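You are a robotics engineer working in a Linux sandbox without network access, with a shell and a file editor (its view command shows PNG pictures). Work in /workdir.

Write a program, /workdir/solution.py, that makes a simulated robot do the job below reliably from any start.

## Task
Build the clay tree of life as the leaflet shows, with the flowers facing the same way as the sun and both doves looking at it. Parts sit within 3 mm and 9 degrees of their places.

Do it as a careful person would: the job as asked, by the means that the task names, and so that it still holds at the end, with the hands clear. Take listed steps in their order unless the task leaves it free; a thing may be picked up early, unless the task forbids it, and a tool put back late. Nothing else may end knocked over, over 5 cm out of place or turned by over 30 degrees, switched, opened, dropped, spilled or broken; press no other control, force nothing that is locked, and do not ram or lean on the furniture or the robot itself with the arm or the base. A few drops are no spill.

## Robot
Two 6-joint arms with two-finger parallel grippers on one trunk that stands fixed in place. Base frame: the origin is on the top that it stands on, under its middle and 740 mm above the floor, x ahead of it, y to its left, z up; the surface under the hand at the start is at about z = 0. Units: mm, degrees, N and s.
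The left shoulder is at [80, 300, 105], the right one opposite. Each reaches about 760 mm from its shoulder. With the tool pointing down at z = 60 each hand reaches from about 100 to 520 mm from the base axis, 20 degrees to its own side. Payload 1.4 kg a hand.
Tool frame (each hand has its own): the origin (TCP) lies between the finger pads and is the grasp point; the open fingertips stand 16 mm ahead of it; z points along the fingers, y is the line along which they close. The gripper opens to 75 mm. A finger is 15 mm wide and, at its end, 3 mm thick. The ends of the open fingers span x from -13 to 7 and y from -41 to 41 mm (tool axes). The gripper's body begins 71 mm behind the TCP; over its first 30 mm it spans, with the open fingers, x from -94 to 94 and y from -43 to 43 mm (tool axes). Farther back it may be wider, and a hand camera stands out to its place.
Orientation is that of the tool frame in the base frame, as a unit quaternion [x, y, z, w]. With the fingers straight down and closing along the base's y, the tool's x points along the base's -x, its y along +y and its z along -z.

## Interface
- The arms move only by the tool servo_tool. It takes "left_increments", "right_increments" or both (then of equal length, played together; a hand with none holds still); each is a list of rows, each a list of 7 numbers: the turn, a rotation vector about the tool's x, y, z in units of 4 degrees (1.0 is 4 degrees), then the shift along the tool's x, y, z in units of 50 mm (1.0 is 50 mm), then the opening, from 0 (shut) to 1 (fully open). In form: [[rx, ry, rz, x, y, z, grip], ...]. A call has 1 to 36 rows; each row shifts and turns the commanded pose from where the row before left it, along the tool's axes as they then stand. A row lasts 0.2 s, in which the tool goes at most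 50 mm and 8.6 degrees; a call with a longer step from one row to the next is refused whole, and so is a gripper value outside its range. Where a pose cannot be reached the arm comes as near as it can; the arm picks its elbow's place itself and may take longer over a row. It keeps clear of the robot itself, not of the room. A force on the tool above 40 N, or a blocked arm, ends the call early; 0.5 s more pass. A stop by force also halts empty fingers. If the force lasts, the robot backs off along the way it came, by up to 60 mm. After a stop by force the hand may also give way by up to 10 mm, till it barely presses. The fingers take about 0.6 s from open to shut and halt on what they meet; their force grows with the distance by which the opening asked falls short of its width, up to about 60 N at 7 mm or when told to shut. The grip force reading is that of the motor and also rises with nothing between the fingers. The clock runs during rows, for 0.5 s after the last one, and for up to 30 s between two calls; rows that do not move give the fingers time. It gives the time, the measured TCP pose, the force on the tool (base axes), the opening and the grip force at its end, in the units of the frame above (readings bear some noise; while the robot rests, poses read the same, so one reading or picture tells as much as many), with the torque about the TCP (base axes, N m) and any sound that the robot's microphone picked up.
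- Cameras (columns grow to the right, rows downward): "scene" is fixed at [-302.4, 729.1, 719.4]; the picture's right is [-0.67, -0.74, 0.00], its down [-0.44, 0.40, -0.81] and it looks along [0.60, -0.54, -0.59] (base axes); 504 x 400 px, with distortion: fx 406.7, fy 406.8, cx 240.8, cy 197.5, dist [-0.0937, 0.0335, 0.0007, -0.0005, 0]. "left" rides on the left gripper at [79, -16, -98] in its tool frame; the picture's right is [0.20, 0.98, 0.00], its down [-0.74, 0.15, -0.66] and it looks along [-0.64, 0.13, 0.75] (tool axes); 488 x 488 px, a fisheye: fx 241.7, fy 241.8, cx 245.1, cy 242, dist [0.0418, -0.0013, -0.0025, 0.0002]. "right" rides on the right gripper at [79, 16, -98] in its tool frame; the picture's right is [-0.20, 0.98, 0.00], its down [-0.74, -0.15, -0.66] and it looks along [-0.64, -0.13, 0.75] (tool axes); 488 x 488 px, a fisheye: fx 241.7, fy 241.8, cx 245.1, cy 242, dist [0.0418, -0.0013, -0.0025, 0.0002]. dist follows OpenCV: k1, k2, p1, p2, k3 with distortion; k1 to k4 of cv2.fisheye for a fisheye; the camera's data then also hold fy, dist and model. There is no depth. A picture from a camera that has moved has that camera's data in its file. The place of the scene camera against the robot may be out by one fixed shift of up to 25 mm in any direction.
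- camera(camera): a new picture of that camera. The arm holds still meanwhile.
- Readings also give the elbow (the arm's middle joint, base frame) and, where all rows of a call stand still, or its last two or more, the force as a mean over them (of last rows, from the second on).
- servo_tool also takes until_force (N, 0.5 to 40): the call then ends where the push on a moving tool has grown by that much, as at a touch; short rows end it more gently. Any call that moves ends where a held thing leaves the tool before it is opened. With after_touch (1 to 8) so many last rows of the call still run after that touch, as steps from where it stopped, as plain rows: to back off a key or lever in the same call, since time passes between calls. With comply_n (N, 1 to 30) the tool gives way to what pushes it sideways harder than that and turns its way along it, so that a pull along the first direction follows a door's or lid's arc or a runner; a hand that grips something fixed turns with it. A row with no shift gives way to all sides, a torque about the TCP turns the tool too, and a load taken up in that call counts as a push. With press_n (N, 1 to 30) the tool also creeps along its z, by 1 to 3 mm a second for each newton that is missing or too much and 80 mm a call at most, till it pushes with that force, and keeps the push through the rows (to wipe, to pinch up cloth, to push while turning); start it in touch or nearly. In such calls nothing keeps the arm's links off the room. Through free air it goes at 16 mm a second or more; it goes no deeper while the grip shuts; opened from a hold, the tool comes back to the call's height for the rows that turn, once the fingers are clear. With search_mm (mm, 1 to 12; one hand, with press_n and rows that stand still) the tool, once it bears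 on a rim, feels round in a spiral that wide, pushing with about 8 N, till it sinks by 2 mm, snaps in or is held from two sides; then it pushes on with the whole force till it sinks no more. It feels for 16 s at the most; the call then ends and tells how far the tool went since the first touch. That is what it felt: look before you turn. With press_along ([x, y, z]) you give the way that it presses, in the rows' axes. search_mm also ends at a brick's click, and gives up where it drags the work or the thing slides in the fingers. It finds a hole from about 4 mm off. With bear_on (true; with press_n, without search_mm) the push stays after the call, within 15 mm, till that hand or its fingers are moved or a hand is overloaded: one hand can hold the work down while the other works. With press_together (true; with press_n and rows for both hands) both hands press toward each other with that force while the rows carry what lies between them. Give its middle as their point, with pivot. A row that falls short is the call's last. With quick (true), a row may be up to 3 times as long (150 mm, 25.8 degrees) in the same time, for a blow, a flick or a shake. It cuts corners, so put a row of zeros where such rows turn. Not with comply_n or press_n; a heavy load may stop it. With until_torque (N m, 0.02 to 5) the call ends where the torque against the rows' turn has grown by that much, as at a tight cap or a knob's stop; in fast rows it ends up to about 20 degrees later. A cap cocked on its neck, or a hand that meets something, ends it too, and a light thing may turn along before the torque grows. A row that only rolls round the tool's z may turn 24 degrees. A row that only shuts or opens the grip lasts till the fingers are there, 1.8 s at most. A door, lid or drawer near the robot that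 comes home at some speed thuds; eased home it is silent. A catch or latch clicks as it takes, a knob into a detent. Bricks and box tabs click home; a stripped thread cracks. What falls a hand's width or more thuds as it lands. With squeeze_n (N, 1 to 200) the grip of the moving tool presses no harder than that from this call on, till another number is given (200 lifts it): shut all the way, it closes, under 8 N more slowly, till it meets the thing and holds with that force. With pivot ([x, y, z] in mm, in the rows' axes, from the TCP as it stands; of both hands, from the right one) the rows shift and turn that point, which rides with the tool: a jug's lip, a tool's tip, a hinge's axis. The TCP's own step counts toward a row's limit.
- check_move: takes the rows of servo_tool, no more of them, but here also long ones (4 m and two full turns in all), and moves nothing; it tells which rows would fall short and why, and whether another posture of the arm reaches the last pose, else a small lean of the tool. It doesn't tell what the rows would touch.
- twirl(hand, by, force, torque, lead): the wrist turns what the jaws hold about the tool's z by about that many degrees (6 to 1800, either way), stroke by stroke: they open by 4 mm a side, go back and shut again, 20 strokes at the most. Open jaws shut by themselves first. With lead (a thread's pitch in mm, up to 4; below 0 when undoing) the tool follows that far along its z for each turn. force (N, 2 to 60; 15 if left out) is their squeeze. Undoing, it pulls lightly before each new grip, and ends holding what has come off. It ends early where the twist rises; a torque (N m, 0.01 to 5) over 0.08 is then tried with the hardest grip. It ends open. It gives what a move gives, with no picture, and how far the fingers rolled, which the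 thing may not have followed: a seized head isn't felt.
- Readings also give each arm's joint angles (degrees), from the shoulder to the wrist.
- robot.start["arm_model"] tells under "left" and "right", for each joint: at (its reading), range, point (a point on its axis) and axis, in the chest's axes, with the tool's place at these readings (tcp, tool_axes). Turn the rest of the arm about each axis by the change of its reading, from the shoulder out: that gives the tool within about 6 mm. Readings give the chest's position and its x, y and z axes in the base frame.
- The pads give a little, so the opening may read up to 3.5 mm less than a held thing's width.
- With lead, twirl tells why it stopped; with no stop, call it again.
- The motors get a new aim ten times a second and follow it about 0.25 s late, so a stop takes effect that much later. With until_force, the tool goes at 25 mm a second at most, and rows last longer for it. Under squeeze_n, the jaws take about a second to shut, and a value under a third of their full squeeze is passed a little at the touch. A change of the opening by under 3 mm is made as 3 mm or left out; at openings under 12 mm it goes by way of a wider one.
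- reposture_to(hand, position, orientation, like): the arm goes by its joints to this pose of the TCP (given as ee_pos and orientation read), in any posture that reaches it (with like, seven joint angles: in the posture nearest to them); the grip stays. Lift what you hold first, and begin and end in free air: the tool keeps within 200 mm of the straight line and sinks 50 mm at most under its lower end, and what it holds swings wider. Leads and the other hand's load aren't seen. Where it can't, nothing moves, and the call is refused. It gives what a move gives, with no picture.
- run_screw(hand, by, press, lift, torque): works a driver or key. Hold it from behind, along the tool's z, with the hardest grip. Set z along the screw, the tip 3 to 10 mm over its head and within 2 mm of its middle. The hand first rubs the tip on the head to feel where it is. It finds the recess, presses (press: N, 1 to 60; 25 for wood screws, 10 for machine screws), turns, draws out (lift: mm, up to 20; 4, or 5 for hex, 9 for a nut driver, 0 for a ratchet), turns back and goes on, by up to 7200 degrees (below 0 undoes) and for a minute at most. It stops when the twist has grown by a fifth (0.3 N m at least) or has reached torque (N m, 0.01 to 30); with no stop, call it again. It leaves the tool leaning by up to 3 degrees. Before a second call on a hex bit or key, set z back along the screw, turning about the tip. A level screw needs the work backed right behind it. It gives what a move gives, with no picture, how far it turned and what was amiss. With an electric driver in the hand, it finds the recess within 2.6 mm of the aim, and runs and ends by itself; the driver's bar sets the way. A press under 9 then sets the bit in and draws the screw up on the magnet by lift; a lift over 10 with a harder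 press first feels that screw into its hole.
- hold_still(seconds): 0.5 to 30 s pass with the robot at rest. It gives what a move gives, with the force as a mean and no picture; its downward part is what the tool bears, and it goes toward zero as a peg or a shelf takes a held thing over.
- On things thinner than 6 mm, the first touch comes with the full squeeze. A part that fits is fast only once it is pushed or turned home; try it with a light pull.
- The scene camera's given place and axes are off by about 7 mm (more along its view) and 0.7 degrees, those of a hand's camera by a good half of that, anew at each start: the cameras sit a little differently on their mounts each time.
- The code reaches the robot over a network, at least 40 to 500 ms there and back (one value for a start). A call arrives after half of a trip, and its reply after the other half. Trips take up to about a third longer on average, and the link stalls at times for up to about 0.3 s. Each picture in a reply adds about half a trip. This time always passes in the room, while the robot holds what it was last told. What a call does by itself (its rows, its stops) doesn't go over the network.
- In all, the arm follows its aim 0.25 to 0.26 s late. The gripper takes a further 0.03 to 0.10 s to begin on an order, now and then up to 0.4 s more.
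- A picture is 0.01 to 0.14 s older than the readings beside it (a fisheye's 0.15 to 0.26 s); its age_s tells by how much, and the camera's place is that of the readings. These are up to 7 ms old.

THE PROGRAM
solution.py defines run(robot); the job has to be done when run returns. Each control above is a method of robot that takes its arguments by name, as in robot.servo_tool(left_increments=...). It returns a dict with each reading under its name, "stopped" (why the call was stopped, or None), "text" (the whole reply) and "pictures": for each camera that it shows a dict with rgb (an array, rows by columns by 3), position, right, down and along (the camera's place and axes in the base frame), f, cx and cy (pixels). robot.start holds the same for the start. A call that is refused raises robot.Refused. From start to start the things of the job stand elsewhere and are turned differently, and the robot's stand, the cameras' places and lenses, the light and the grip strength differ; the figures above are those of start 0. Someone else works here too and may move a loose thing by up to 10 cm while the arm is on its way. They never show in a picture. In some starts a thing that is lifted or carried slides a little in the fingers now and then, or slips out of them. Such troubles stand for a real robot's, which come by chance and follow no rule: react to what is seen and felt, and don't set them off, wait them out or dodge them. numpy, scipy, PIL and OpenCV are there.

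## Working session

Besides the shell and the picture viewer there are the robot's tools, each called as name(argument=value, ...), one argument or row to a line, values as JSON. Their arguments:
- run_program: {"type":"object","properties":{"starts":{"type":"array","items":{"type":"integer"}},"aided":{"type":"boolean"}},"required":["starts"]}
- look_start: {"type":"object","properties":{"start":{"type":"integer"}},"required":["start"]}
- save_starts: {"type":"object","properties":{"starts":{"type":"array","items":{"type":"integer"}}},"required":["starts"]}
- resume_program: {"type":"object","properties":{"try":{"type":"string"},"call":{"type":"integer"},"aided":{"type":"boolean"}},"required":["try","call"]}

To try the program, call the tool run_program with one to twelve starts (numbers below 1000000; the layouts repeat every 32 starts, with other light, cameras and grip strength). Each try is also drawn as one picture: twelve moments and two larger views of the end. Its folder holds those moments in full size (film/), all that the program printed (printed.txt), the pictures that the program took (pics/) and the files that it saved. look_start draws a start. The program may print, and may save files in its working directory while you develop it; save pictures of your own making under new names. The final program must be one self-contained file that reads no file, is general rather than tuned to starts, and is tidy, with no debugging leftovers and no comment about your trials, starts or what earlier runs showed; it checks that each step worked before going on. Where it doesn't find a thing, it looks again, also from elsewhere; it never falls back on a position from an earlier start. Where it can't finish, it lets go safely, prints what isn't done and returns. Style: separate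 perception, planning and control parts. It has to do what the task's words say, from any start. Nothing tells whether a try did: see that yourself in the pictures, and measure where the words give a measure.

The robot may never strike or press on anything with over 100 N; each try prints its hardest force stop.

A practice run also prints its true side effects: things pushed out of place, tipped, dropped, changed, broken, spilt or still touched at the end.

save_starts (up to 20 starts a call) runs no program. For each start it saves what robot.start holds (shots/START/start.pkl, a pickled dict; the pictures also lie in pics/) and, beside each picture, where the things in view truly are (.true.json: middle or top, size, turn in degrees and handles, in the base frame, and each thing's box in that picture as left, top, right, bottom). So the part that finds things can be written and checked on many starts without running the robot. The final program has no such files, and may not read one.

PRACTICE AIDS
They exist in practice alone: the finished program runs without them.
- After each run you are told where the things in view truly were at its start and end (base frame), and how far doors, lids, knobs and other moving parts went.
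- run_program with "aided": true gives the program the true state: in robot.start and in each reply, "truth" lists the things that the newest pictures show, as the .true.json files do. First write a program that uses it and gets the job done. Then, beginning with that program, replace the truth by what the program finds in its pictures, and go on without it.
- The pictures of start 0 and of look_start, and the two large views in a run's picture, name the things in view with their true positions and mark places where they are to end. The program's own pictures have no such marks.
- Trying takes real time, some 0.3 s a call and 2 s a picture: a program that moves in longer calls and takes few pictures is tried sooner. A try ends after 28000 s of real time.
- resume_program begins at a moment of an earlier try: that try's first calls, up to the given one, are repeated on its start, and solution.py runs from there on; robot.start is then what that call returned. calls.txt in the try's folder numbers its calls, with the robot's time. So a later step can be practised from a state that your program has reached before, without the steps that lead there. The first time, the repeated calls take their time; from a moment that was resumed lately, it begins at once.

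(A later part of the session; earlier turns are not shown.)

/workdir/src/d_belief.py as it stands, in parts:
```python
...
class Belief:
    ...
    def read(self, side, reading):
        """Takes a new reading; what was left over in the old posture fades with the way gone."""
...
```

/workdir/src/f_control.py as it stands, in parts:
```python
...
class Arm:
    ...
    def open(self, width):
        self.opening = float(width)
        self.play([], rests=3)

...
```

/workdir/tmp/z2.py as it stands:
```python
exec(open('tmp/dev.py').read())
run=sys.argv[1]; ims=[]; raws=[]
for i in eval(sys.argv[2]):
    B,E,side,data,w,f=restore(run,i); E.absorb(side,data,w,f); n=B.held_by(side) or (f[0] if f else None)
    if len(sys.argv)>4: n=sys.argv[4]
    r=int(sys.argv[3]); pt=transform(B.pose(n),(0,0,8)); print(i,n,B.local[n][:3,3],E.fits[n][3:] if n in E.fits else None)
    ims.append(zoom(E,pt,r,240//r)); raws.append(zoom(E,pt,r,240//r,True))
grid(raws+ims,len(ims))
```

```bash
cd /workdir; ctx(){ awk -v L="look $2 " '{a[NR]=$0} index($0,L){n=NR} END{for(i=n-'$3';i<=n+'$4';i++)print substr(a[i],1,150)}' runs/020_start$1/log.txt; echo; }; ctx 11 91 9 62; ctx 15 111 5 5;  ctx 8 15 5 3; ctx 9 139 5 3; ctx 11 129 5 3
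```

```text
420 look 88 r yefl1:62/91 
421    r 1 246.0,-258.1,47.7 lag -0.1,-0.1,0.6 F 0,0,-0 w 25.9 
422 look 89 r yefl1:59/92 
423    r 0 245.9,-258.4,47.7 lag -0.2,0.1,0.9 F -2,0,1 w 11.2 
424    r 1 246.3,-257.8,79.3 lag -0.6,-0.6,0.3 F -0,1,-1 w 11.2 
425 look 90 r yefl1:78/96 inhand 8.7,-0.2,24.8
425 plug
427    r 54 183.5,135.6,187.0 lag 2.6,0.7,1.4 F 1,2,1 w 11.2 tip -1.2,0.6,23.5 lean -4.9,-4.4 yaw 0.5 
428 NOTE jolt yellow flower 1 0.3,1.9,-4.8,5.8,-0.7,-1.0
428 look 91 r yefl1:63/84 tebo1:91/91 tip -0.1,4.3,17.5 lean -5.5,-10.1 yaw -0.5 inhand 9.1,-0.5,30.4
428 line_up
429    r lag -0.4,-1.3,-2.3 F 0,-2,-2 w 11.2 tip 1.8,3.4,8.1 lean -4.9,-5.5 yaw -0.4 
430    r lag -0.8,0.1,0.1 F 1,-1,-0 w 11.2 tip 2.0,1.5,5.5 lean -4.8,-5.2 yaw -0.1 
431 look 92 r yefl1:65/83 tebo1:92/92 tip 2.1,1.5,5.8 lean -4.8,-5.4 yaw -0.2 inhand 9.2,-0.5,30.4
431 lower
432    r lag 0.5,0.3,-0.5 F 0,-2,-1 w 11.2 tip 1.0,1.0,3.1 lean -5.1,-4.8 yaw 0.1 
433    r lag 0.0,0.9,0.7 F -0,3,1 w 11.2 tip 1.4,0.2,-0.6 lean -5.0,-4.5 yaw 0.0 
434    r lag -0.9,1.0,0.1 F -0,2,3 w 11.2 tip 2.4,0.3,-1.3 lean -5.0,-4.7 yaw -0.1 
435    r lag -0.4,0.7,-0.9 F 0,2,4 w 11.2 tip 1.8,0.7,-1.5 lean -5.0,-4.8 yaw 0.0 
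436    r lag -0.3,0.5,-1.7 F 0,1,5 w 11.2 tip 1.8,0.9,-1.9 lean -5.0,-4.9 yaw 0.0 
437    r lag -0.6,-2.5,-3.1 F 0,2,6 w 11.2 tip 1.4,0.7,-2.3 lean -5.1,-4.8 yaw 0.1 
438    r lag -2.1,-3.9,-3.5 F -0,-3,3 w 11.2 tip 1.1,0.8,-2.4 lean -5.2,-5.2 yaw 0.1 
439    r lag -2.9,-5.6,-3.5 F 1,2,6 w 11.2 tip 0.2,0.8,-2.3 lean -5.3,-5.5 yaw 0.2 
440    r lag -3.9,-7.0,-3.6 F 1,2,6 w 11.2 tip -0.3,0.7,-2.2 lean -5.7,-5.7 yaw 0.2 
441    r lag -5.4,-8.3,-3.6 F 2,3,5 w 11.2 tip -0.5,0.4,-1.9 lean -5.8,-6.0 yaw 0.3 
442    r lag -5.2,-8.8,-3.4 F 1,2,4 w 11.2 tip -2.3,-0.8,-1.9 lean -5.9,-6.1 yaw 0.4 
443    r lag -2.4,-3.3,-2.3 F -0,-3,1 w 11.2 tip -1.1,-2.6,-2.6 lean -3.2,-2.9 yaw 0.0 
444    r lag 0.5,1.0,-1.7 F -1,-3,2 w 11.2 tip -0.4,-2.4,-2.8 lean -0.1,0.0 yaw -0.2 
444 push_home
445    r lag 0.2,-0.9,-3.5 F -1,-2,5 w 11.2 tip -0.0,-2.3,-3.1 lean -0.0,0.4 yaw -0.2 
446    r lag 0.1,-2.6,-5.3 F -2,-3,6 w 11.2 tip 0.1,-2.0,-3.6 lean -0.0,0.4 yaw -0.2 
447    r lag 0.0,-4.1,-6.9 F -1,-0,11 w 11.2 tip 0.2,-1.8,-4.4 lean -0.1,0.3 yaw -0.2 
448    r lag 0.0,-4.2,-7.7 F -1,1,13 w 11.2 tip 0.2,-1.5,-4.4 lean -0.0,0.1 yaw -0.1 
449    r lag -0.3,-0.2,-1.8 F -1,-3,2 w 11.2 tip 0.2,-0.3,-3.2 lean 0.1,0.3 yaw -0.2 
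450    r lag -0.3,-0.4,-0.2 F -1,-2,-0 w 11.2 tip 0.5,0.4,6.3 lean -0.3,0.0 yaw -0.1 
450 line_up
451    r lag -0.7,1.4,2.7 F 1,4,1 w 11.2 tip -0.5,-0.7,2.8 lean 4.8,-4.0 yaw -0.2 
452    r lag -0.0,0.7,-0.7 F 1,2,1 w 11.2 tip -1.4,0.8,6.2 lean 5.0,-5.0 yaw 0.2 
453 look 93 r yefl1:65/83 tebo1:92/94 tip -1.0,0.7,5.5 lean 5.1,-4.9 yaw 0.2 inhand 9.2,-0.5,30.3
453 lower
454    r lag -0.6,-1.2,-0.1 F 1,2,2 w 11.2 tip -0.9,2.7,2.7 lean 5.0,-5.1 yaw 0.2 
455    r lag 0.2,1.3,0.1 F 2,2,0 w 11.2 tip -1.8,0.1,0.0 lean 5.1,-5.0 yaw 0.2 
456    r lag 0.7,0.3,0.0 F 1,3,1 w 11.2 tip -2.1,1.3,-1.1 lean 5.0,-5.2 yaw 0.2 
457    r lag 0.6,0.3,-0.9 F 1,0,2 w 11.2 tip -2.0,1.3,-1.4 lean 5.0,-5.2 yaw 0.2 
458    r lag 0.5,0.4,-1.7 F 1,1,5 w 11.2 tip -2.1,1.2,-1.8 lean 5.2,-5.2 yaw 0.3 
459    r lag 1.4,-2.2,-3.3 F -1,-2,-0 w 11.2 tip -2.3,1.1,-2.0 lean 5.2,-5.2 yaw -0.1 
460    r lag 1.8,-3.1,-3.2 F 1,2,5 w 11.2 tip -1.0,0.4,-2.2 lean 5.2,-5.5 yaw -0.2 
461    r lag 2.9,-4.7,-3.3 F -0,2,4 w 11.2 tip -0.4,0.3,-2.2 lean 5.3,-5.6 yaw -0.2 
462    r lag 3.6,-5.7,-3.7 F -1,3,4 w 11.2 tip 0.3,-0.1,-1.9 lean 5.7,-5.9 yaw -0.2 
463    r lag 3.9,-6.2,-3.3 F -0,3,3 w 11.2 tip 1.8,-1.4,-1.9 lean 5.7,-5.9 yaw -0.2 
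464    r lag 4.2,-6.1,-3.4 F 0,3,4 w 11.2 tip 3.2,-3.2,-1.8 lean 5.8,-6.0 yaw -0.1 
465    r lag 0.9,-1.0,-3.0 F -1,-3,-1 w 11.2 tip 3.0,-4.9,-1.9 lean 2.7,-2.7 yaw 0.1 
466    r lag 1.1,-0.3,-1.8 F -0,-2,-0 w 11.2 tip -1.1,-0.8,-2.0 lean 0.0,-0.4 yaw 0.1 
466 push_home
467    r lag 0.9,-1.7,-3.4 F 0,2,5 w 11.2 tip -0.9,-1.1,-2.5 lean 0.0,-0.1 yaw 0.2 
468    r lag 0.7,-3.1,-5.4 F 0,2,7 w 11.2 tip -0.6,-1.0,-2.9 lean -0.0,-0.2 yaw 0.0 
469    r lag 0.3,-4.8,-7.1 F -1,-1,5 w 11.2 tip -0.2,-0.8,-3.5 lean -0.0,-0.2 yaw 0.0 
470    r lag 0.7,0.2,-2.1 F -1,-2,-1 w 11.2 tip -0.5,-0.1,-1.9 lean -0.2,-0.5 yaw -0.1 
471    r lag 1.0,-0.4,-1.7 F -1,-2,-1 w 11.2 tip -0.8,0.9,7.8 lean -0.2,-0.7 yaw 0.1 
471 line_up
472    r lag 0.4,0.2,0.3 F -1,-3,-0 w 11.2 tip 0.8,-1.6,5.2 lean -4.6,4.8 yaw 0.0 
473 look 94 r yefl1:63/94 tebo1:93/95 tip 1.1,-1.6,5.5 lean -4.4,4.4 yaw 0.0 inhand 9.2,-0.5,30.3
473 lower
474    r lag -0.0,1.0,0.7 F -1,1,0 w 11.2 tip 1.1,-2.5,1.8 lean -4.6,5.1 yaw 0.1 
475    r lag 0.5,0.5,0.2 F -1,0,0 w 11.2 tip 0.8,-2.2,-0.2 lean -4.9,5.2 yaw -0.1 
476    r lag 0.3,0.5,-1.0 F 1,1,1 w 11.2 tip 1.0,-2.2,-0.2 lean -4.9,5.2 yaw -0.1 
477    r lag 0.5,-0.0,-0.7 F 0,2,3 w 11.2 tip 0.9,-1.4,-1.7 lean -4.9,5.0 yaw -0.2 
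478    r lag 0.4,0.1,-1.4 F 0,2,5 w 11.2 tip 1.1,-1.4,-2.2 lean -4.9,4.9 yaw -0.2 
479    r lag 0.2,-1.4,-2.4 F 1,2,7 w 11.2 tip 0.6,-1.0,-2.4 lean -5.0,4.8 yaw -0.2 
480    r lag -0.8,-0.4,-2.4 F 0,-4,0 w 11.2 tip -0.1,-0.5,-2.5 lean -5.2,5.0 yaw -0.1 
481    r lag -0.9,-0.1,-2.3 F 0,-3,0 w 11.2 tip -1.6,0.9,-2.7 lean -5.3,5.2 yaw -0.0 
482    r lag -1.8,-0.1,-2.0 F 0,-3,-1 w 11.2 tip -2.4,2.6,-3.1 lean -5.3,5.2 yaw -0.0 

577    r 1 315.3,-250.9,80.1 lag -1.4,-0.5,1.1 F -0,0,-1 w 11.2 
578 look 110 r blfl1:84/97 inhand 7.6,-0.0,26.0
578 plug
579    r 27 240.3,29.7,190.3 lag 2.3,1.4,-1.3 F -0,-2,-1 w 11.2 tip -1.0,0.4,26.6 lean -4.8,-5.0 yaw 0.7 
580 NOTE jolt blue flower 1 -0.2,-1.2,-1.9,4.7,-0.7,0.3
580 look 111 r blfl1:72/91 tebo1:86/91 tip -0.2,1.2,22.1 lean -5.1,-8.0 yaw 2.2 inhand 8.4,-0.0,29.9
580 line_up
581    r lag -0.3,-0.1,-0.5 F 1,1,0 w 11.2 tip 1.6,1.5,6.1 lean -5.0,-4.7 yaw -0.1 
582 look 112 r blfl1:74/94 tebo1:91/91 tip 2.5,1.4,5.5 lean -5.1,-5.0 yaw -0.5 inhand 8.4,-0.0,30.0
582 lower
583    r lag -0.8,0.4,0.2 F -0,0,1 w 11.2 tip 2.1,1.0,2.4 lean -4.9,-4.8 yaw -0.4 

32    l 1 421.7,380.8,70.3 lag -2.2,-1.4,3.4 F -0,-0,-3 w 18.4 
33 look 14 l grbo1:77/91 fo1:84/84 inhand 10.6,-62.2,31.4
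33 thread
35    l 45 274.8,90.2,220.7 lag -1.1,-0.3,-5.3 F 1,0,0 w 18.0 tip 0.5,0.4,18.2 lean 0.7,-0.2 yaw 0.1 
36 NOTE jolt green bough 1 0.2,-0.3,-4.4,0.1,-0.4,0.3
36 look 15 l grbo1:78/92 fo1:72/84 tip 0.6,0.5,13.6 lean 0.2,-0.7 yaw 0.3 inhand 12.2,-62.0,35.5
36 line_up
37    l lag -0.5,-2.4,1.2 F 1,-1,-1 w 18.0 tip 0.5,1.9,3.8 lean -0.1,-0.3 yaw 0.6 
38    l lag -0.6,0.6,-0.9 F -1,0,-3 w 18.0 tip 0.7,-0.6,5.6 lean -0.3,0.3 yaw -0.1 

646    r 1 250.6,-325.2,77.2 lag 0.4,0.2,0.6 F 0,0,-1 w 12.2 
647 look 138 r do1:75/86 inhand 5.5,-0.2,24.0
647 plug
649    r 29 228.5,25.5,246.9 lag -1.6,1.1,-1.1 F -1,-1,-2 w 12.2 tip -3.1,-0.4,26.2 lean 5.0,4.8 yaw -0.8 
650 NOTE jolt dove 1 0.1,-0.8,-3.7,-1.5,-0.4,-0.1
650 look 139 r absent ['bead 2', 'blue flower 1'] do1:65/63 cr1:78/92 tip -3.7,-1.7,23.0 lean 4.9,6.6 yaw -0.7 inhand 6.3,-0.1,27.7
650 line_up
651    r lag 1.6,0.5,1.0 F 2,2,1 w 12.2 tip 0.7,-1.1,4.4 lean 4.4,5.0 yaw 0.4 
652    r lag -0.2,-0.9,-1.0 F -1,-1,-1 w 12.2 tip -1.6,-2.5,6.6 lean 5.0,5.3 yaw 0.3 

643    l 1 157.6,456.6,94.6 lag 0.2,0.1,1.2 F 1,-1,-1 w 49.3 
644 look 128 l cr1:70/88 inhand 34.9,0.4,42.3
644 thread
647    l 91 212.2,90.8,234.0 lag 1.2,-0.1,2.7 F 1,-1,-0 w 49.0 tip -1.7,1.2,9.4 lean 0.8,-0.8 yaw -0.2 
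648 NOTE jolt crown 1 1.2,3.6,-2.4,3.9,-1.1,0.2
648 look 129 l cr1:69/88 fo1:72/74 tip -0.9,4.8,7.2 lean -0.4,-4.9 yaw -0.1 inhand 35.8,4.0,44.8
648 line_up
649    l lag -0.8,-0.2,-1.1 F -1,-1,-0 w 49.0 tip 1.5,0.1,6.1 lean -0.7,0.1 yaw 0.3 
650    l lag 0.2,-0.4,0.5 F -1,-1,-1 w 49.0 tip -0.2,0.5,4.5 lean 0.0,-0.1 yaw 0.1 
```

```bash
cd /workdir; for a in "11 91" "15 88" "15 111" "9 101" "9 139" "4 47" "11 129"; do set -- $a; echo "== $a"; awk -v L="look $2 " 'index($0,L){on=1; print substr($0,1,150)} on{a[++n]=$0} on&&/PLACED/{for(i=n-6;i<=n;i++)print substr(a[i],1,150); exit}' runs/020_start$1/log.txt; done; python - <<'E'
import json,glob
f=sorted(glob.glob('/workdir/shots/0/**/*.true.json',recursive=True))[0]; print(open(f).read()[:700])
E
```

```text
== 11 91
428 look 91 r yefl1:63/84 tebo1:91/91 tip -0.1,4.3,17.5 lean -5.5,-10.1 yaw -0.5 inhand 9.1,-0.5,30.4
493    r lag -0.6,-8.6,-7.3 F 0,1,9 w 11.2 tip 0.9,2.9,-17.5 lean -0.5,-0.2 yaw -0.1 
494    r lag -0.2,-3.1,-2.1 F 1,2,5 w 11.2 tip 0.6,3.3,-15.9 lean -0.5,-0.7 yaw -0.1 
494 release
495    r 0 187.3,142.1,154.2 lag -0.0,-3.3,-2.6 F -0,-1,0 w 25.9 tip 0.4,3.5,-15.4 lean -0.5,-0.7 yaw -0.1 
496    r 1 187.0,140.4,182.7 lag 0.2,1.9,1.6 F -0,-2,0 w 25.9 
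497 look 95 r tebo1:92/92 yefl1:42/87 
497 PLACED yellow flower 1 [-0.2  0.2  0.9] [ 0.7  0.8 -1.3] holder [ 0.4 -0.5  0.1]
== 15 88
424 look 88 r yefl2:71/83 tebo1:96/93 tip -1.5,3.4,20.4 lean -5.3,-9.3 yaw -0.1 inhand 8.9,-0.3,29.0
490    r lag -1.4,-8.9,-8.2 F -2,-2,4 w 11.2 tip 0.5,2.5,-16.2 lean -0.2,-0.3 yaw -0.8 
491    r lag -0.6,-2.7,-2.3 F -0,0,0 w 11.2 tip 0.8,3.0,-14.5 lean -0.2,-0.8 yaw -0.9 
491 release
492    r 0 182.8,139.2,152.0 lag -0.2,-1.4,-0.4 F 0,2,1 w 26.2 tip 0.3,1.3,-16.4 lean -0.1,-0.4 yaw -1.0 
493    r 1 182.2,137.8,182.8 lag 0.4,1.8,-0.7 F -0,-3,-2 w 26.2 
494 look 92 r tebo1:91/95 yefl2:40/85 
494 PLACED yellow flower 2 [-0.1  0.2  0.8] [ 0.4  0.7 -0.3] holder [ 0.4 -0.6 -0. ]
== 15 111
580 look 111 r blfl1:72/91 tebo1:86/91 tip -0.2,1.2,22.1 lean -5.1,-8.0 yaw 2.2 inhand 8.4,-0.0,29.9
597    r lag -2.0,-3.2,-4.6 F 0,0,7 w 11.2 tip 0.7,-0.8,-14.0 lean 0.1,0.2 yaw -0.2 
598    r lag -0.9,-0.6,-1.9 F -0,1,1 w 11.2 tip 0.7,0.3,-12.5 lean 0.0,-0.1 yaw -0.2 
598 release
599    r 0 245.2,34.2,156.0 lag -0.5,-0.1,-1.2 F 1,0,1 w 26.2 tip 0.3,-0.2,-13.2 lean 0.1,0.0 yaw -0.2 
600    r 1 245.5,35.6,184.8 lag -0.4,-1.0,1.2 F -2,-2,-1 w 26.2 
601 look 113 r tebo1:87/92 blfl1:59/83 
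601 PLACED blue flower 1 [-0.1 -0.1  0.4] [ 2.2  0.4 -1.6] holder [ 0.3 -0.1  0.5]
== 9 101
470 look 101 r blfl1:82/96 tebo1:92/95 tip -1.8,1.0,24.6 lean -5.1,-7.6 yaw -0.1 inhand 11.5,-0.2,25.6
487    r lag -0.8,-6.4,-8.8 F -0,-0,13 w 11.2 tip 0.4,-0.4,-16.3 lean -0.2,-0.2 yaw 0.5 
488    r lag 0.5,-0.8,-2.2 F -0,-1,6 w 11.2 tip -0.6,0.6,-14.6 lean 0.0,-0.4 yaw 0.4 
488 release
489    r 0 260.1,136.2,149.0 lag 1.1,0.2,0.3 F 1,-0,-0 w 26.1 tip -1.3,-0.6,-17.1 lean 0.2,-0.0 yaw 0.5 
490    r 1 260.5,137.6,178.3 lag -0.6,-0.8,0.8 F -1,-2,-2 w 26.1 
491 look 103 r tebo1:95/91 blfl1:60/85 
491 PLACED blue flower 1 [-0.  -0.2  0.8] [1.2 0.1 0.6] holder [0.7 0.1 0.2]
== 9 139
650 look 139 r absent ['bead 2', 'blue flower 1'] do1:65/63 cr1:78/92 tip -3.7,-1.7,23.0 lean 4.9,6.6 yaw -0.7 inhand 6.3,-0.1,27.7
670    r lag 0.6,-1.8,-1.3 F 0,0,2 w 12.2 tip 0.5,-1.7,-13.1 lean 0.3,0.2 yaw 0.0 
670 release
671    r 0 228.1,29.4,212.3 lag 0.5,-1.8,-1.4 F -0,-0,1 w 26.1 tip 0.4,-1.7,-13.0 lean 0.3,0.2 yaw 0.0 
672    r 1 228.0,29.4,241.0 lag -0.1,0.4,1.5 F -1,-1,-1 w 26.1 
673 NOTE jolt candle 2 0.9,-0.6,5.6,-0.7,17.9,-0.3
673 look 141 r cr1:84/90 do1:53/91 
673 PLACED dove 1 [-0.1 -0.1  0.9] [-0.1  0.1  0.2] holder [ 0.2 -0.1 -0.1]
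== 4 47
219 look 47 r pifl1:65/91 grbo1:83/91 tip 0.6,0.1,25.0 lean -4.7,-5.3 yaw -0.1 inhand 8.4,-0.1,26.5
235    r lag -2.2,-5.5,-5.9 F 0,-1,13 w 11.2 tip 0.2,-1.5,-13.8 lean -0.6,0.2 yaw 0.2 
236    r lag 0.7,-0.2,-1.7 F 1,-0,7 w 11.2 tip -0.5,-0.5,-12.5 lean -0.5,0.3 yaw 0.3 
236 release
237    r 0 221.4,3.3,94.6 lag 0.9,-0.1,-0.6 F -0,0,0 w 26.2 tip -0.7,-0.7,-13.6 lean -0.5,0.5 yaw 0.3 
238    r 1 223.9,5.4,122.3 lag -2.6,-2.1,2.2 F -0,-1,-2 w 26.2 
239 look 49 r grbo1:85/92 pifl1:59/80 
239 PLACED pink flower 1 [-0.1 -0.   0.7] [ 1.8 -0.1  0.3] holder [-0.   0.  -0.1]
== 11 129
648 look 129 l cr1:69/88 fo1:72/74 tip -0.9,4.8,7.2 lean -0.4,-4.9 yaw -0.1 inhand 35.8,4.0,44.8
680    l lag -0.2,0.8,-1.7 F -1,1,4 w 49.0 tip -0.3,-0.9,-19.4 lean -0.1,0.2 yaw -0.4 
680 release
681    l 0 212.8,90.4,207.9 lag -0.1,0.7,-1.9 F -0,-0,0 w 65.2 tip -0.4,-0.8,-19.2 lean -0.1,0.2 yaw -0.4 
682    l 1 214.1,88.4,237.5 lag -1.6,1.8,0.6 F -1,1,-0 w 65.2 
683 NOTE jolt blue flower 2 0.0,-0.3,-0.5,-2.7,-0.3,0.3
683 look 133 l cr1:75/95 fo1:68/76 
683 PLACED crown 1 [-0.2 -0.4  0.2] [ 0.   0.4 -0.3] holder [ 0.1  0.2 -0.1]
{"time_s": 0.0, "things": [{"name": "green bough", "centre": [365.0, 370.0, 32.0], "size": [270.0, 143.0, 49.0], "yaw": -91.0, "tilt": 0, "foot_top_z": [8.0, 57.0], "box": [154, 65, 460, 234]}, {"name": "teal bough", "centre": [224.0, 303.0, 26.0], "size": [123.0, 81.0, 33.0], "yaw": -91.0, "tilt": 0, "foot_top_z": [9.0, 42.0], "box": [191, -43, 392, 42]}, {"name": "sun crown", "centre": [172.0, 446.0, 48.0], "size": [127.0, 41.0, 77.0], "yaw": -91.0, "tilt": 0, "foot_top_z": [9.0, 86.0], "box": [446, 3, 483, 39]}, {"name": "orange bead", "centre": [248.0, 488.0, 25.0], "size": [40.0, 40.0, 32.0], "yaw": -91.0, "tilt": 0, "foot_top_z": [9.0, 41.0], "box": [439, 46,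 512, 126]}, {"name": "oran
```

```bash
cd /workdir; python tmp/z2.py 020_start11 "[90,91,92,94]" 48
```

```text
90 yellow flower 1 [ 8.71 -0.18 24.79] (np.float64(0.7760661398550378), np.float64(0.9583333333333334))
91 yellow flower 1 [ 9.13 -0.54 30.44] (np.float64(0.6294894739133903), np.float64(0.8416666666666667))
92 yellow flower 1 [ 9.16 -0.53 30.38] (np.float64(0.6548457399386004), np.float64(0.8333333333333334))
94 yellow flower 1 [ 9.15 -0.52 30.27] (np.float64(0.6286269122565604), np.float64(0.9375))
```

View /workdir/tmp/o.png

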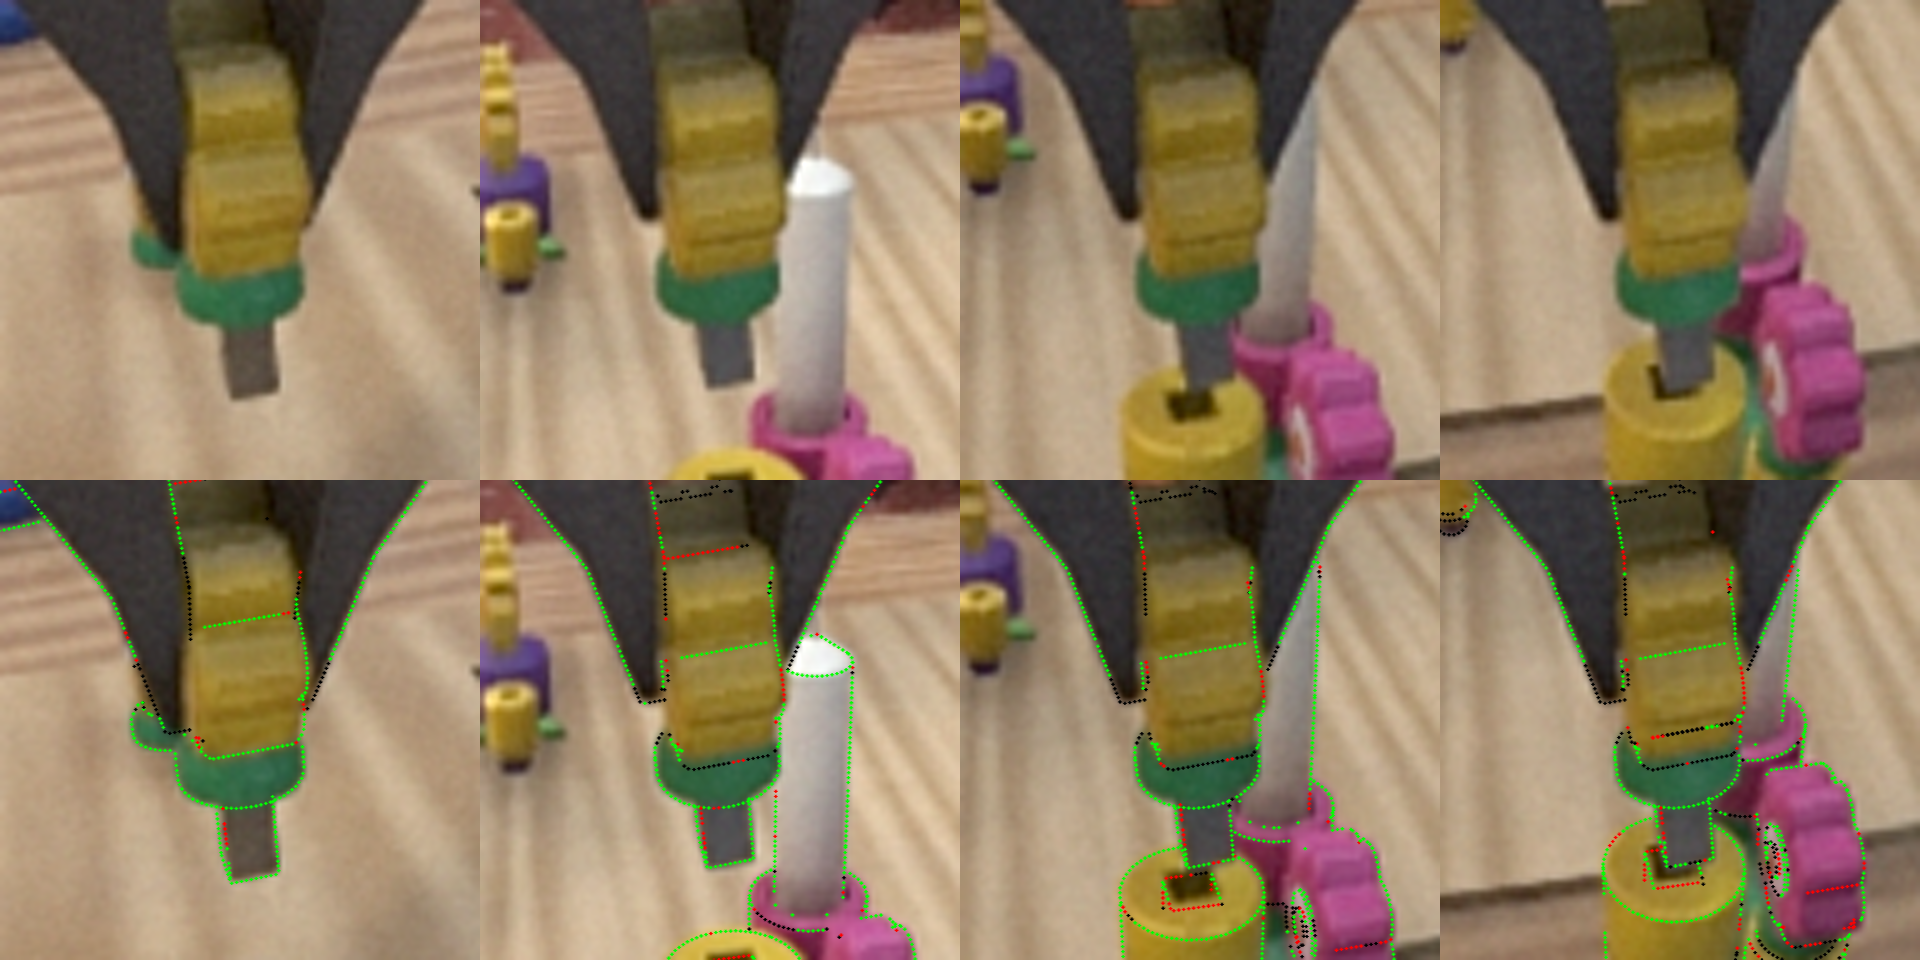

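```bash
cd /workdir; awk '/^116 FILL/{on=1} on' runs/020_start7/log.txt | cut -c1-140 | head -75; awk '/^116 FILL/{on=1} on' runs/020_start7/log.txt | grep look | cut -c1-150
```

```text
116 FILL apple [-62.1   0.   32.3] time 295.6
116 PLAN apple 2 right [ 0  0 19] yaw 30 pitch 30 spin 0 score -1.15
116 pick
118    r 37 254.4,-300.1,85.8 lag -0.1,-1.0,-0.9 F 1,-0,1 w 43.9 
119 look 28 r ap2:96/92 grbo1:75/76 
120    r 1 253.8,-303.9,65.1 lag 0.9,2.9,-0.1 F 1,1,0 w 43.9 
121    r 1 255.0,-301.0,64.5 lag -0.5,-0.0,0.5 F 0,-1,1 w 43.9 
122 look 29 r ap2:97/95 grbo1:76/82 
123    r 1 255.6,-299.9,46.0 lag -0.9,-0.9,-1.2 F -1,-0,1 w 43.9 
124    r 1 253.5,-300.9,44.0 lag 1.2,0.1,0.9 F 1,0,0 w 43.9 
125    r 1 254.7,-300.9,44.2 lag -0.1,0.0,0.7 F -1,0,-1 w 43.9 
126 look 30 r ap2:95/92 grbo1:75/85 
127    r 0 255.0,-300.3,44.2 lag -0.6,0.2,0.7 F -1,-0,0 w 27.3 
128    r 1 255.3,-298.7,75.6 lag -0.2,-1.9,0.3 F 0,-0,-0 w 27.3 
129 look 31 r ap2:83/88 grbo1:81/84 inhand 6.6,-0.8,21.4
129 plug
131    r 41 199.0,138.8,125.2 lag 0.0,-0.0,1.4 F 0,0,-0 w 27.3 tip 1.8,1.2,23.6 lean -4.6,-4.5 yaw 0.4 
132 NOTE jolt foot 1 2.0,-0.5,-0.1,-0.0,0.1,0.3
132 look 32 r ap2:73/84 grbo1:82/92 tip -1.6,3.8,25.1 lean -4.8,-5.2 yaw -0.0 inhand 6.6,-0.7,21.2
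132 line_up
133    r lag 0.7,1.2,3.0 F -0,2,0 w 27.3 tip 0.9,-0.1,2.3 lean -4.8,-5.0 yaw -0.5 
134    r lag 0.0,-1.6,-3.3 F -0,-2,-1 w 27.3 tip 1.7,3.1,8.7 lean -5.4,-5.2 yaw -0.0 
135    r lag -0.8,1.2,-0.3 F 0,1,0 w 27.3 tip 2.3,0.1,5.7 lean -5.0,-4.7 yaw -0.2 
136    r lag -0.1,0.9,0.1 F -1,-0,-0 w 27.3 tip 1.6,0.3,5.4 lean -5.0,-4.7 yaw -0.0 
137 look 33 r ap2:75/84 grbo1:80/90 tip 0.6,1.2,5.7 lean -5.1,-5.0 yaw 0.1 inhand 6.6,-0.7,21.2
137 lower
138    r lag 0.6,0.5,0.4 F -0,1,1 w 27.3 tip 0.8,0.8,2.1 lean -4.8,-4.9 yaw 0.2 
139    r lag 0.5,0.4,-1.0 F 0,0,1 w 27.3 tip 0.9,0.9,0.9 lean -4.8,-4.8 yaw 0.1 
140    r lag -0.3,-0.4,0.4 F 0,1,0 w 27.3 tip 1.9,1.7,-1.6 lean -5.0,-4.9 yaw -0.0 
141    r lag 0.2,-0.1,0.9 F 0,2,2 w 27.3 tip 1.4,1.4,-3.4 lean -5.1,-4.8 yaw 0.1 
142    r lag 0.2,-0.1,-0.2 F 0,2,0 w 27.3 tip 1.4,1.4,-3.4 lean -5.1,-4.8 yaw 0.1 
143    r lag 0.2,-0.3,-1.0 F 0,0,1 w 27.3 tip 1.3,1.5,-3.9 lean -5.1,-4.8 yaw 0.0 
144    r lag -1.9,-1.6,-2.2 F -0,-3,-1 w 27.3 tip 1.1,-0.4,-4.0 lean -0.4,0.5 yaw -0.0 
144 push_home
145    r lag -2.5,-2.1,-2.1 F 0,-0,1 w 27.3 tip 0.0,-1.5,-6.5 lean -0.1,0.7 yaw 0.1 
146    r lag -3.0,-2.0,-3.3 F 1,2,4 w 27.3 tip 0.7,-1.5,-7.8 lean -0.5,0.6 yaw 0.1 
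147    r lag -2.8,-1.9,-4.3 F -1,2,5 w 27.3 tip 0.5,-1.6,-8.1 lean -0.5,0.7 yaw 0.1 
148    r lag -4.7,-2.9,-5.5 F -1,2,5 w 27.3 tip 1.2,-2.2,-9.4 lean -0.6,0.7 yaw -0.1 
149    r lag -4.7,-2.9,-6.4 F -2,2,7 w 27.3 tip 1.2,-2.1,-9.8 lean -0.7,0.5 yaw -0.0 
150    r lag -6.0,-4.5,-7.9 F -3,-3,7 w 27.3 tip 1.2,-2.3,-10.9 lean -0.7,0.8 yaw 0.0 
151    r lag -6.3,-4.3,-8.6 F -4,-0,11 w 27.3 tip 1.6,-2.6,-11.3 lean -0.9,0.9 yaw -0.0 
152    r lag -1.6,1.5,-2.6 F -2,1,4 w 27.3 tip 1.8,-2.1,-9.3 lean -0.9,0.5 yaw -0.0 
153    r lag -0.9,-1.3,-0.0 F 0,-2,-2 w 27.3 tip 1.2,1.4,6.0 lean -0.4,-0.2 yaw 0.1 
153 line_up
154    r lag 2.1,-0.2,-0.7 F 0,1,-0 w 27.3 tip -1.1,-1.2,6.2 lean -4.2,4.9 yaw 0.1 
155    r lag 0.1,0.7,-0.1 F 0,0,-0 w 27.3 tip 1.3,-2.3,5.6 lean -4.9,5.1 yaw 0.0 
156 look 34 r ap2:84/85 grbo1:81/90 tip 1.3,-1.7,6.0 lean -5.3,4.8 yaw 0.6 inhand 6.5,-0.7,21.0
156 lower
157    r lag -0.5,0.7,-1.1 F -0,0,-0 w 27.3 tip 2.0,-2.3,3.5 lean -5.1,5.1 yaw 0.1 
158    r lag -0.4,-0.2,-0.2 F 0,-0,0 w 27.3 tip 1.9,-1.4,0.2 lean -5.0,5.2 yaw 0.1 
159    r lag -0.3,-0.1,1.4 F 0,1,0 w 27.3 tip 1.7,-1.5,-2.6 lean -5.0,5.2 yaw 0.1 
160    r lag 0.3,-0.5,-0.2 F -0,-2,-1 w 27.3 tip 1.2,-1.1,-2.3 lean -5.1,5.1 yaw -0.1 
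161    r lag 0.1,-0.8,-1.0 F 0,-0,1 w 27.3 tip 1.5,-0.9,-2.6 lean -5.1,5.3 yaw -0.1 
162    r lag 0.1,-0.3,0.1 F 0,-0,-0 w 27.3 tip 1.5,-1.3,-4.9 lean -5.1,5.3 yaw -0.1 
163    r lag -2.8,-1.9,1.3 F -2,-0,-1 w 27.3 tip 2.3,-0.1,-8.6 lean -1.1,0.5 yaw 0.2 
163 push_home
164    r lag -3.8,-3.5,-3.0 F -4,-2,2 w 27.3 tip 2.0,0.2,-10.2 lean -1.3,0.4 yaw 0.4 
165    r lag -3.8,-3.7,-4.3 F -2,2,8 w 27.3 tip 2.1,0.5,-10.5 lean -1.4,0.2 yaw 0.3 
166    r lag -5.0,-5.4,-6.1 F -4,2,10 w 27.3 tip 2.1,0.8,-11.2 lean -1.5,0.0 yaw 0.3 
167    r lag -5.2,-5.3,-6.6 F -3,1,9 w 27.3 tip 2.3,0.7,-11.4 lean -1.6,-0.1 yaw 0.3 
168    r lag -6.8,-7.0,-8.4 F -4,0,12 w 27.3 tip 2.6,0.9,-12.0 lean -1.5,-0.2 yaw 0.4 
169    r lag -6.8,-7.0,-9.0 F -5,1,11 w 27.3 tip 2.6,0.9,-12.0 lean -1.5,-0.2 yaw 0.4 
170    r lag -2.6,-1.9,-2.0 F -5,1,6 w 27.3 tip 3.3,1.6,-10.8 lean -1.7,-0.1 yaw 0.1 
171    r lag -1.7,-0.4,1.5 F -0,-2,-2 w 27.3 tip 2.3,0.5,4.5 lean -0.8,-0.1 yaw -0.2 
171 line_up
172    r lag 1.8,0.0,2.3 F -0,2,1 w 27.3 tip -1.0,1.2,3.1 lean -4.0,-4.7 yaw 0.3 
173    r lag 0.1,-0.5,0.3 F 0,0,-1 w 27.3 tip 1.4,1.8,5.1 lean -5.1,-4.8 yaw 0.0 
174 look 35 r ap2:81/85 grbo1:80/90 tip 1.5,0.6,4.9 lean -5.0,-4.9 yaw 0.6 inhand 6.5,-0.7,21.0
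174 lower
175    r lag -0.9,1.2,-1.3 F 0,1,0 w 27.3 tip 2.4,0.3,3.8 lean -5.0,-4.9 yaw 0.3 
176    r lag 0.7,0.0,0.2 F 1,1,0 w 27.3 tip 0.9,1.6,-0.2 lean -5.1,-5.2 yaw -0.2 
177    r lag 0.4,0.7,0.4 F 0,2,1 w 27.3 tip 1.2,0.8,-1.5 lean -5.1,-5.1 yaw -0.3 
178    r lag -0.1,0.7,0.7 F 0,1,1 w 27.3 tip 1.6,0.9,-3.0 lean -5.1,-5.1 yaw -0.3 
179    r lag 0.2,0.7,0.2 F 0,1,1 w 27.3 tip 1.3,0.9,-3.8 lean -5.1,-5.1 yaw -0.3 
180    r lag 0.1,0.7,-0.4 F 0,2,0 w 27.3 tip 1.5,1.0,-4.4 lean -5.2,-5.3 yaw -0.3 
119 look 28 r ap2:96/92 grbo1:75/76 
122 look 29 r ap2:97/95 grbo1:76/82 
126 look 30 r ap2:95/92 grbo1:75/85 
129 look 31 r ap2:83/88 grbo1:81/84 inhand 6.6,-0.8,21.4
132 look 32 r ap2:73/84 grbo1:82/92 tip -1.6,3.8,25.1 lean -4.8,-5.2 yaw -0.0 inhand 6.6,-0.7,21.2
137 look 33 r ap2:75/84 grbo1:80/90 tip 0.6,1.2,5.7 lean -5.1,-5.0 yaw 0.1 inhand 6.6,-0.7,21.2
156 look 34 r ap2:84/85 grbo1:81/90 tip 1.3,-1.7,6.0 lean -5.3,4.8 yaw 0.6 inhand 6.5,-0.7,21.0
174 look 35 r ap2:81/85 grbo1:80/90 tip 1.5,0.6,4.9 lean -5.0,-4.9 yaw 0.6 inhand 6.5,-0.7,21.0
193 look 36 r ap2:79/86 grbo1:82/91 tip -1.0,-0.7,5.9 lean -4.6,4.7 yaw 0.7 inhand 6.5,-0.6,20.8
195 look 37 r ap2:77/85 grbo1:81/94 tip 2.0,-1.2,5.1 lean -5.6,4.9 yaw -0.1 inhand 6.5,-0.6,20.7
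214 look 38 r ap2:72/84 grbo1:82/90 tip 0.8,-0.4,5.5 lean -4.9,-5.3 yaw 0.7 inhand 6.5,-0.6,20.7
219 look 39 r ap2:72/86 grbo1:83/92 tip 1.2,2.5,6.8 lean -5.0,-5.4 yaw -0.0 inhand 6.5,-0.6,20.6
239 look 40 r ap2:72/86 grbo1:79/93 tip 1.1,-1.1,5.4 lean -5.0,4.6 yaw 0.3 inhand 6.6,-0.5,20.5
255 look 41 r ap2:72/86 grbo1:82/91 tip -0.2,1.7,4.7 lean -5.0,-5.1 yaw -0.6 inhand 6.5,-0.5,20.5
257 look 42 r ap2:77/87 grbo1:81/89 tip 0.4,1.5,5.3 lean -5.2,-5.1 yaw -0.0 inhand 6.5,-0.5,20.5
274 look 43 r ap2:75/87 grbo1:80/91 tip -0.6,-1.8,4.8 lean -5.1,5.1 yaw -0.1 inhand 6.5,-0.5,20.4
279 look 44 r ap2:72/88 grbo1:82/90 tip 0.9,-2.4,3.9 lean -4.9,5.1 yaw 0.1 inhand 6.5,-0.4,20.3
281 look 45 r ap2:73/86 grbo1:82/92 tip 1.0,-0.9,5.9 lean -5.1,4.7 yaw 0.1 inhand 6.5,-0.4,20.2
```

```bash
cd /workdir; python tmp/z2.py 020_start7 "[27,28,29,31]" 48
```

```text
27 apple 1 [61.84  0.12 32.7 ] (np.float64(0.9298851158429701), np.float64(0.9541666666666667))
28 apple 2 [ 258.52 -298.48   21.93] (np.float64(0.9628289234050637), np.float64(0.9166666666666666))
29 apple 2 [ 258.59 -298.35   21.73] (np.float64(0.9688276613265876), np.float64(0.9541666666666667))
31 apple 2 [ 6.59 -0.76 21.4 ] (np.float64(0.834605784426344), np.float64(0.8791666666666667))
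```

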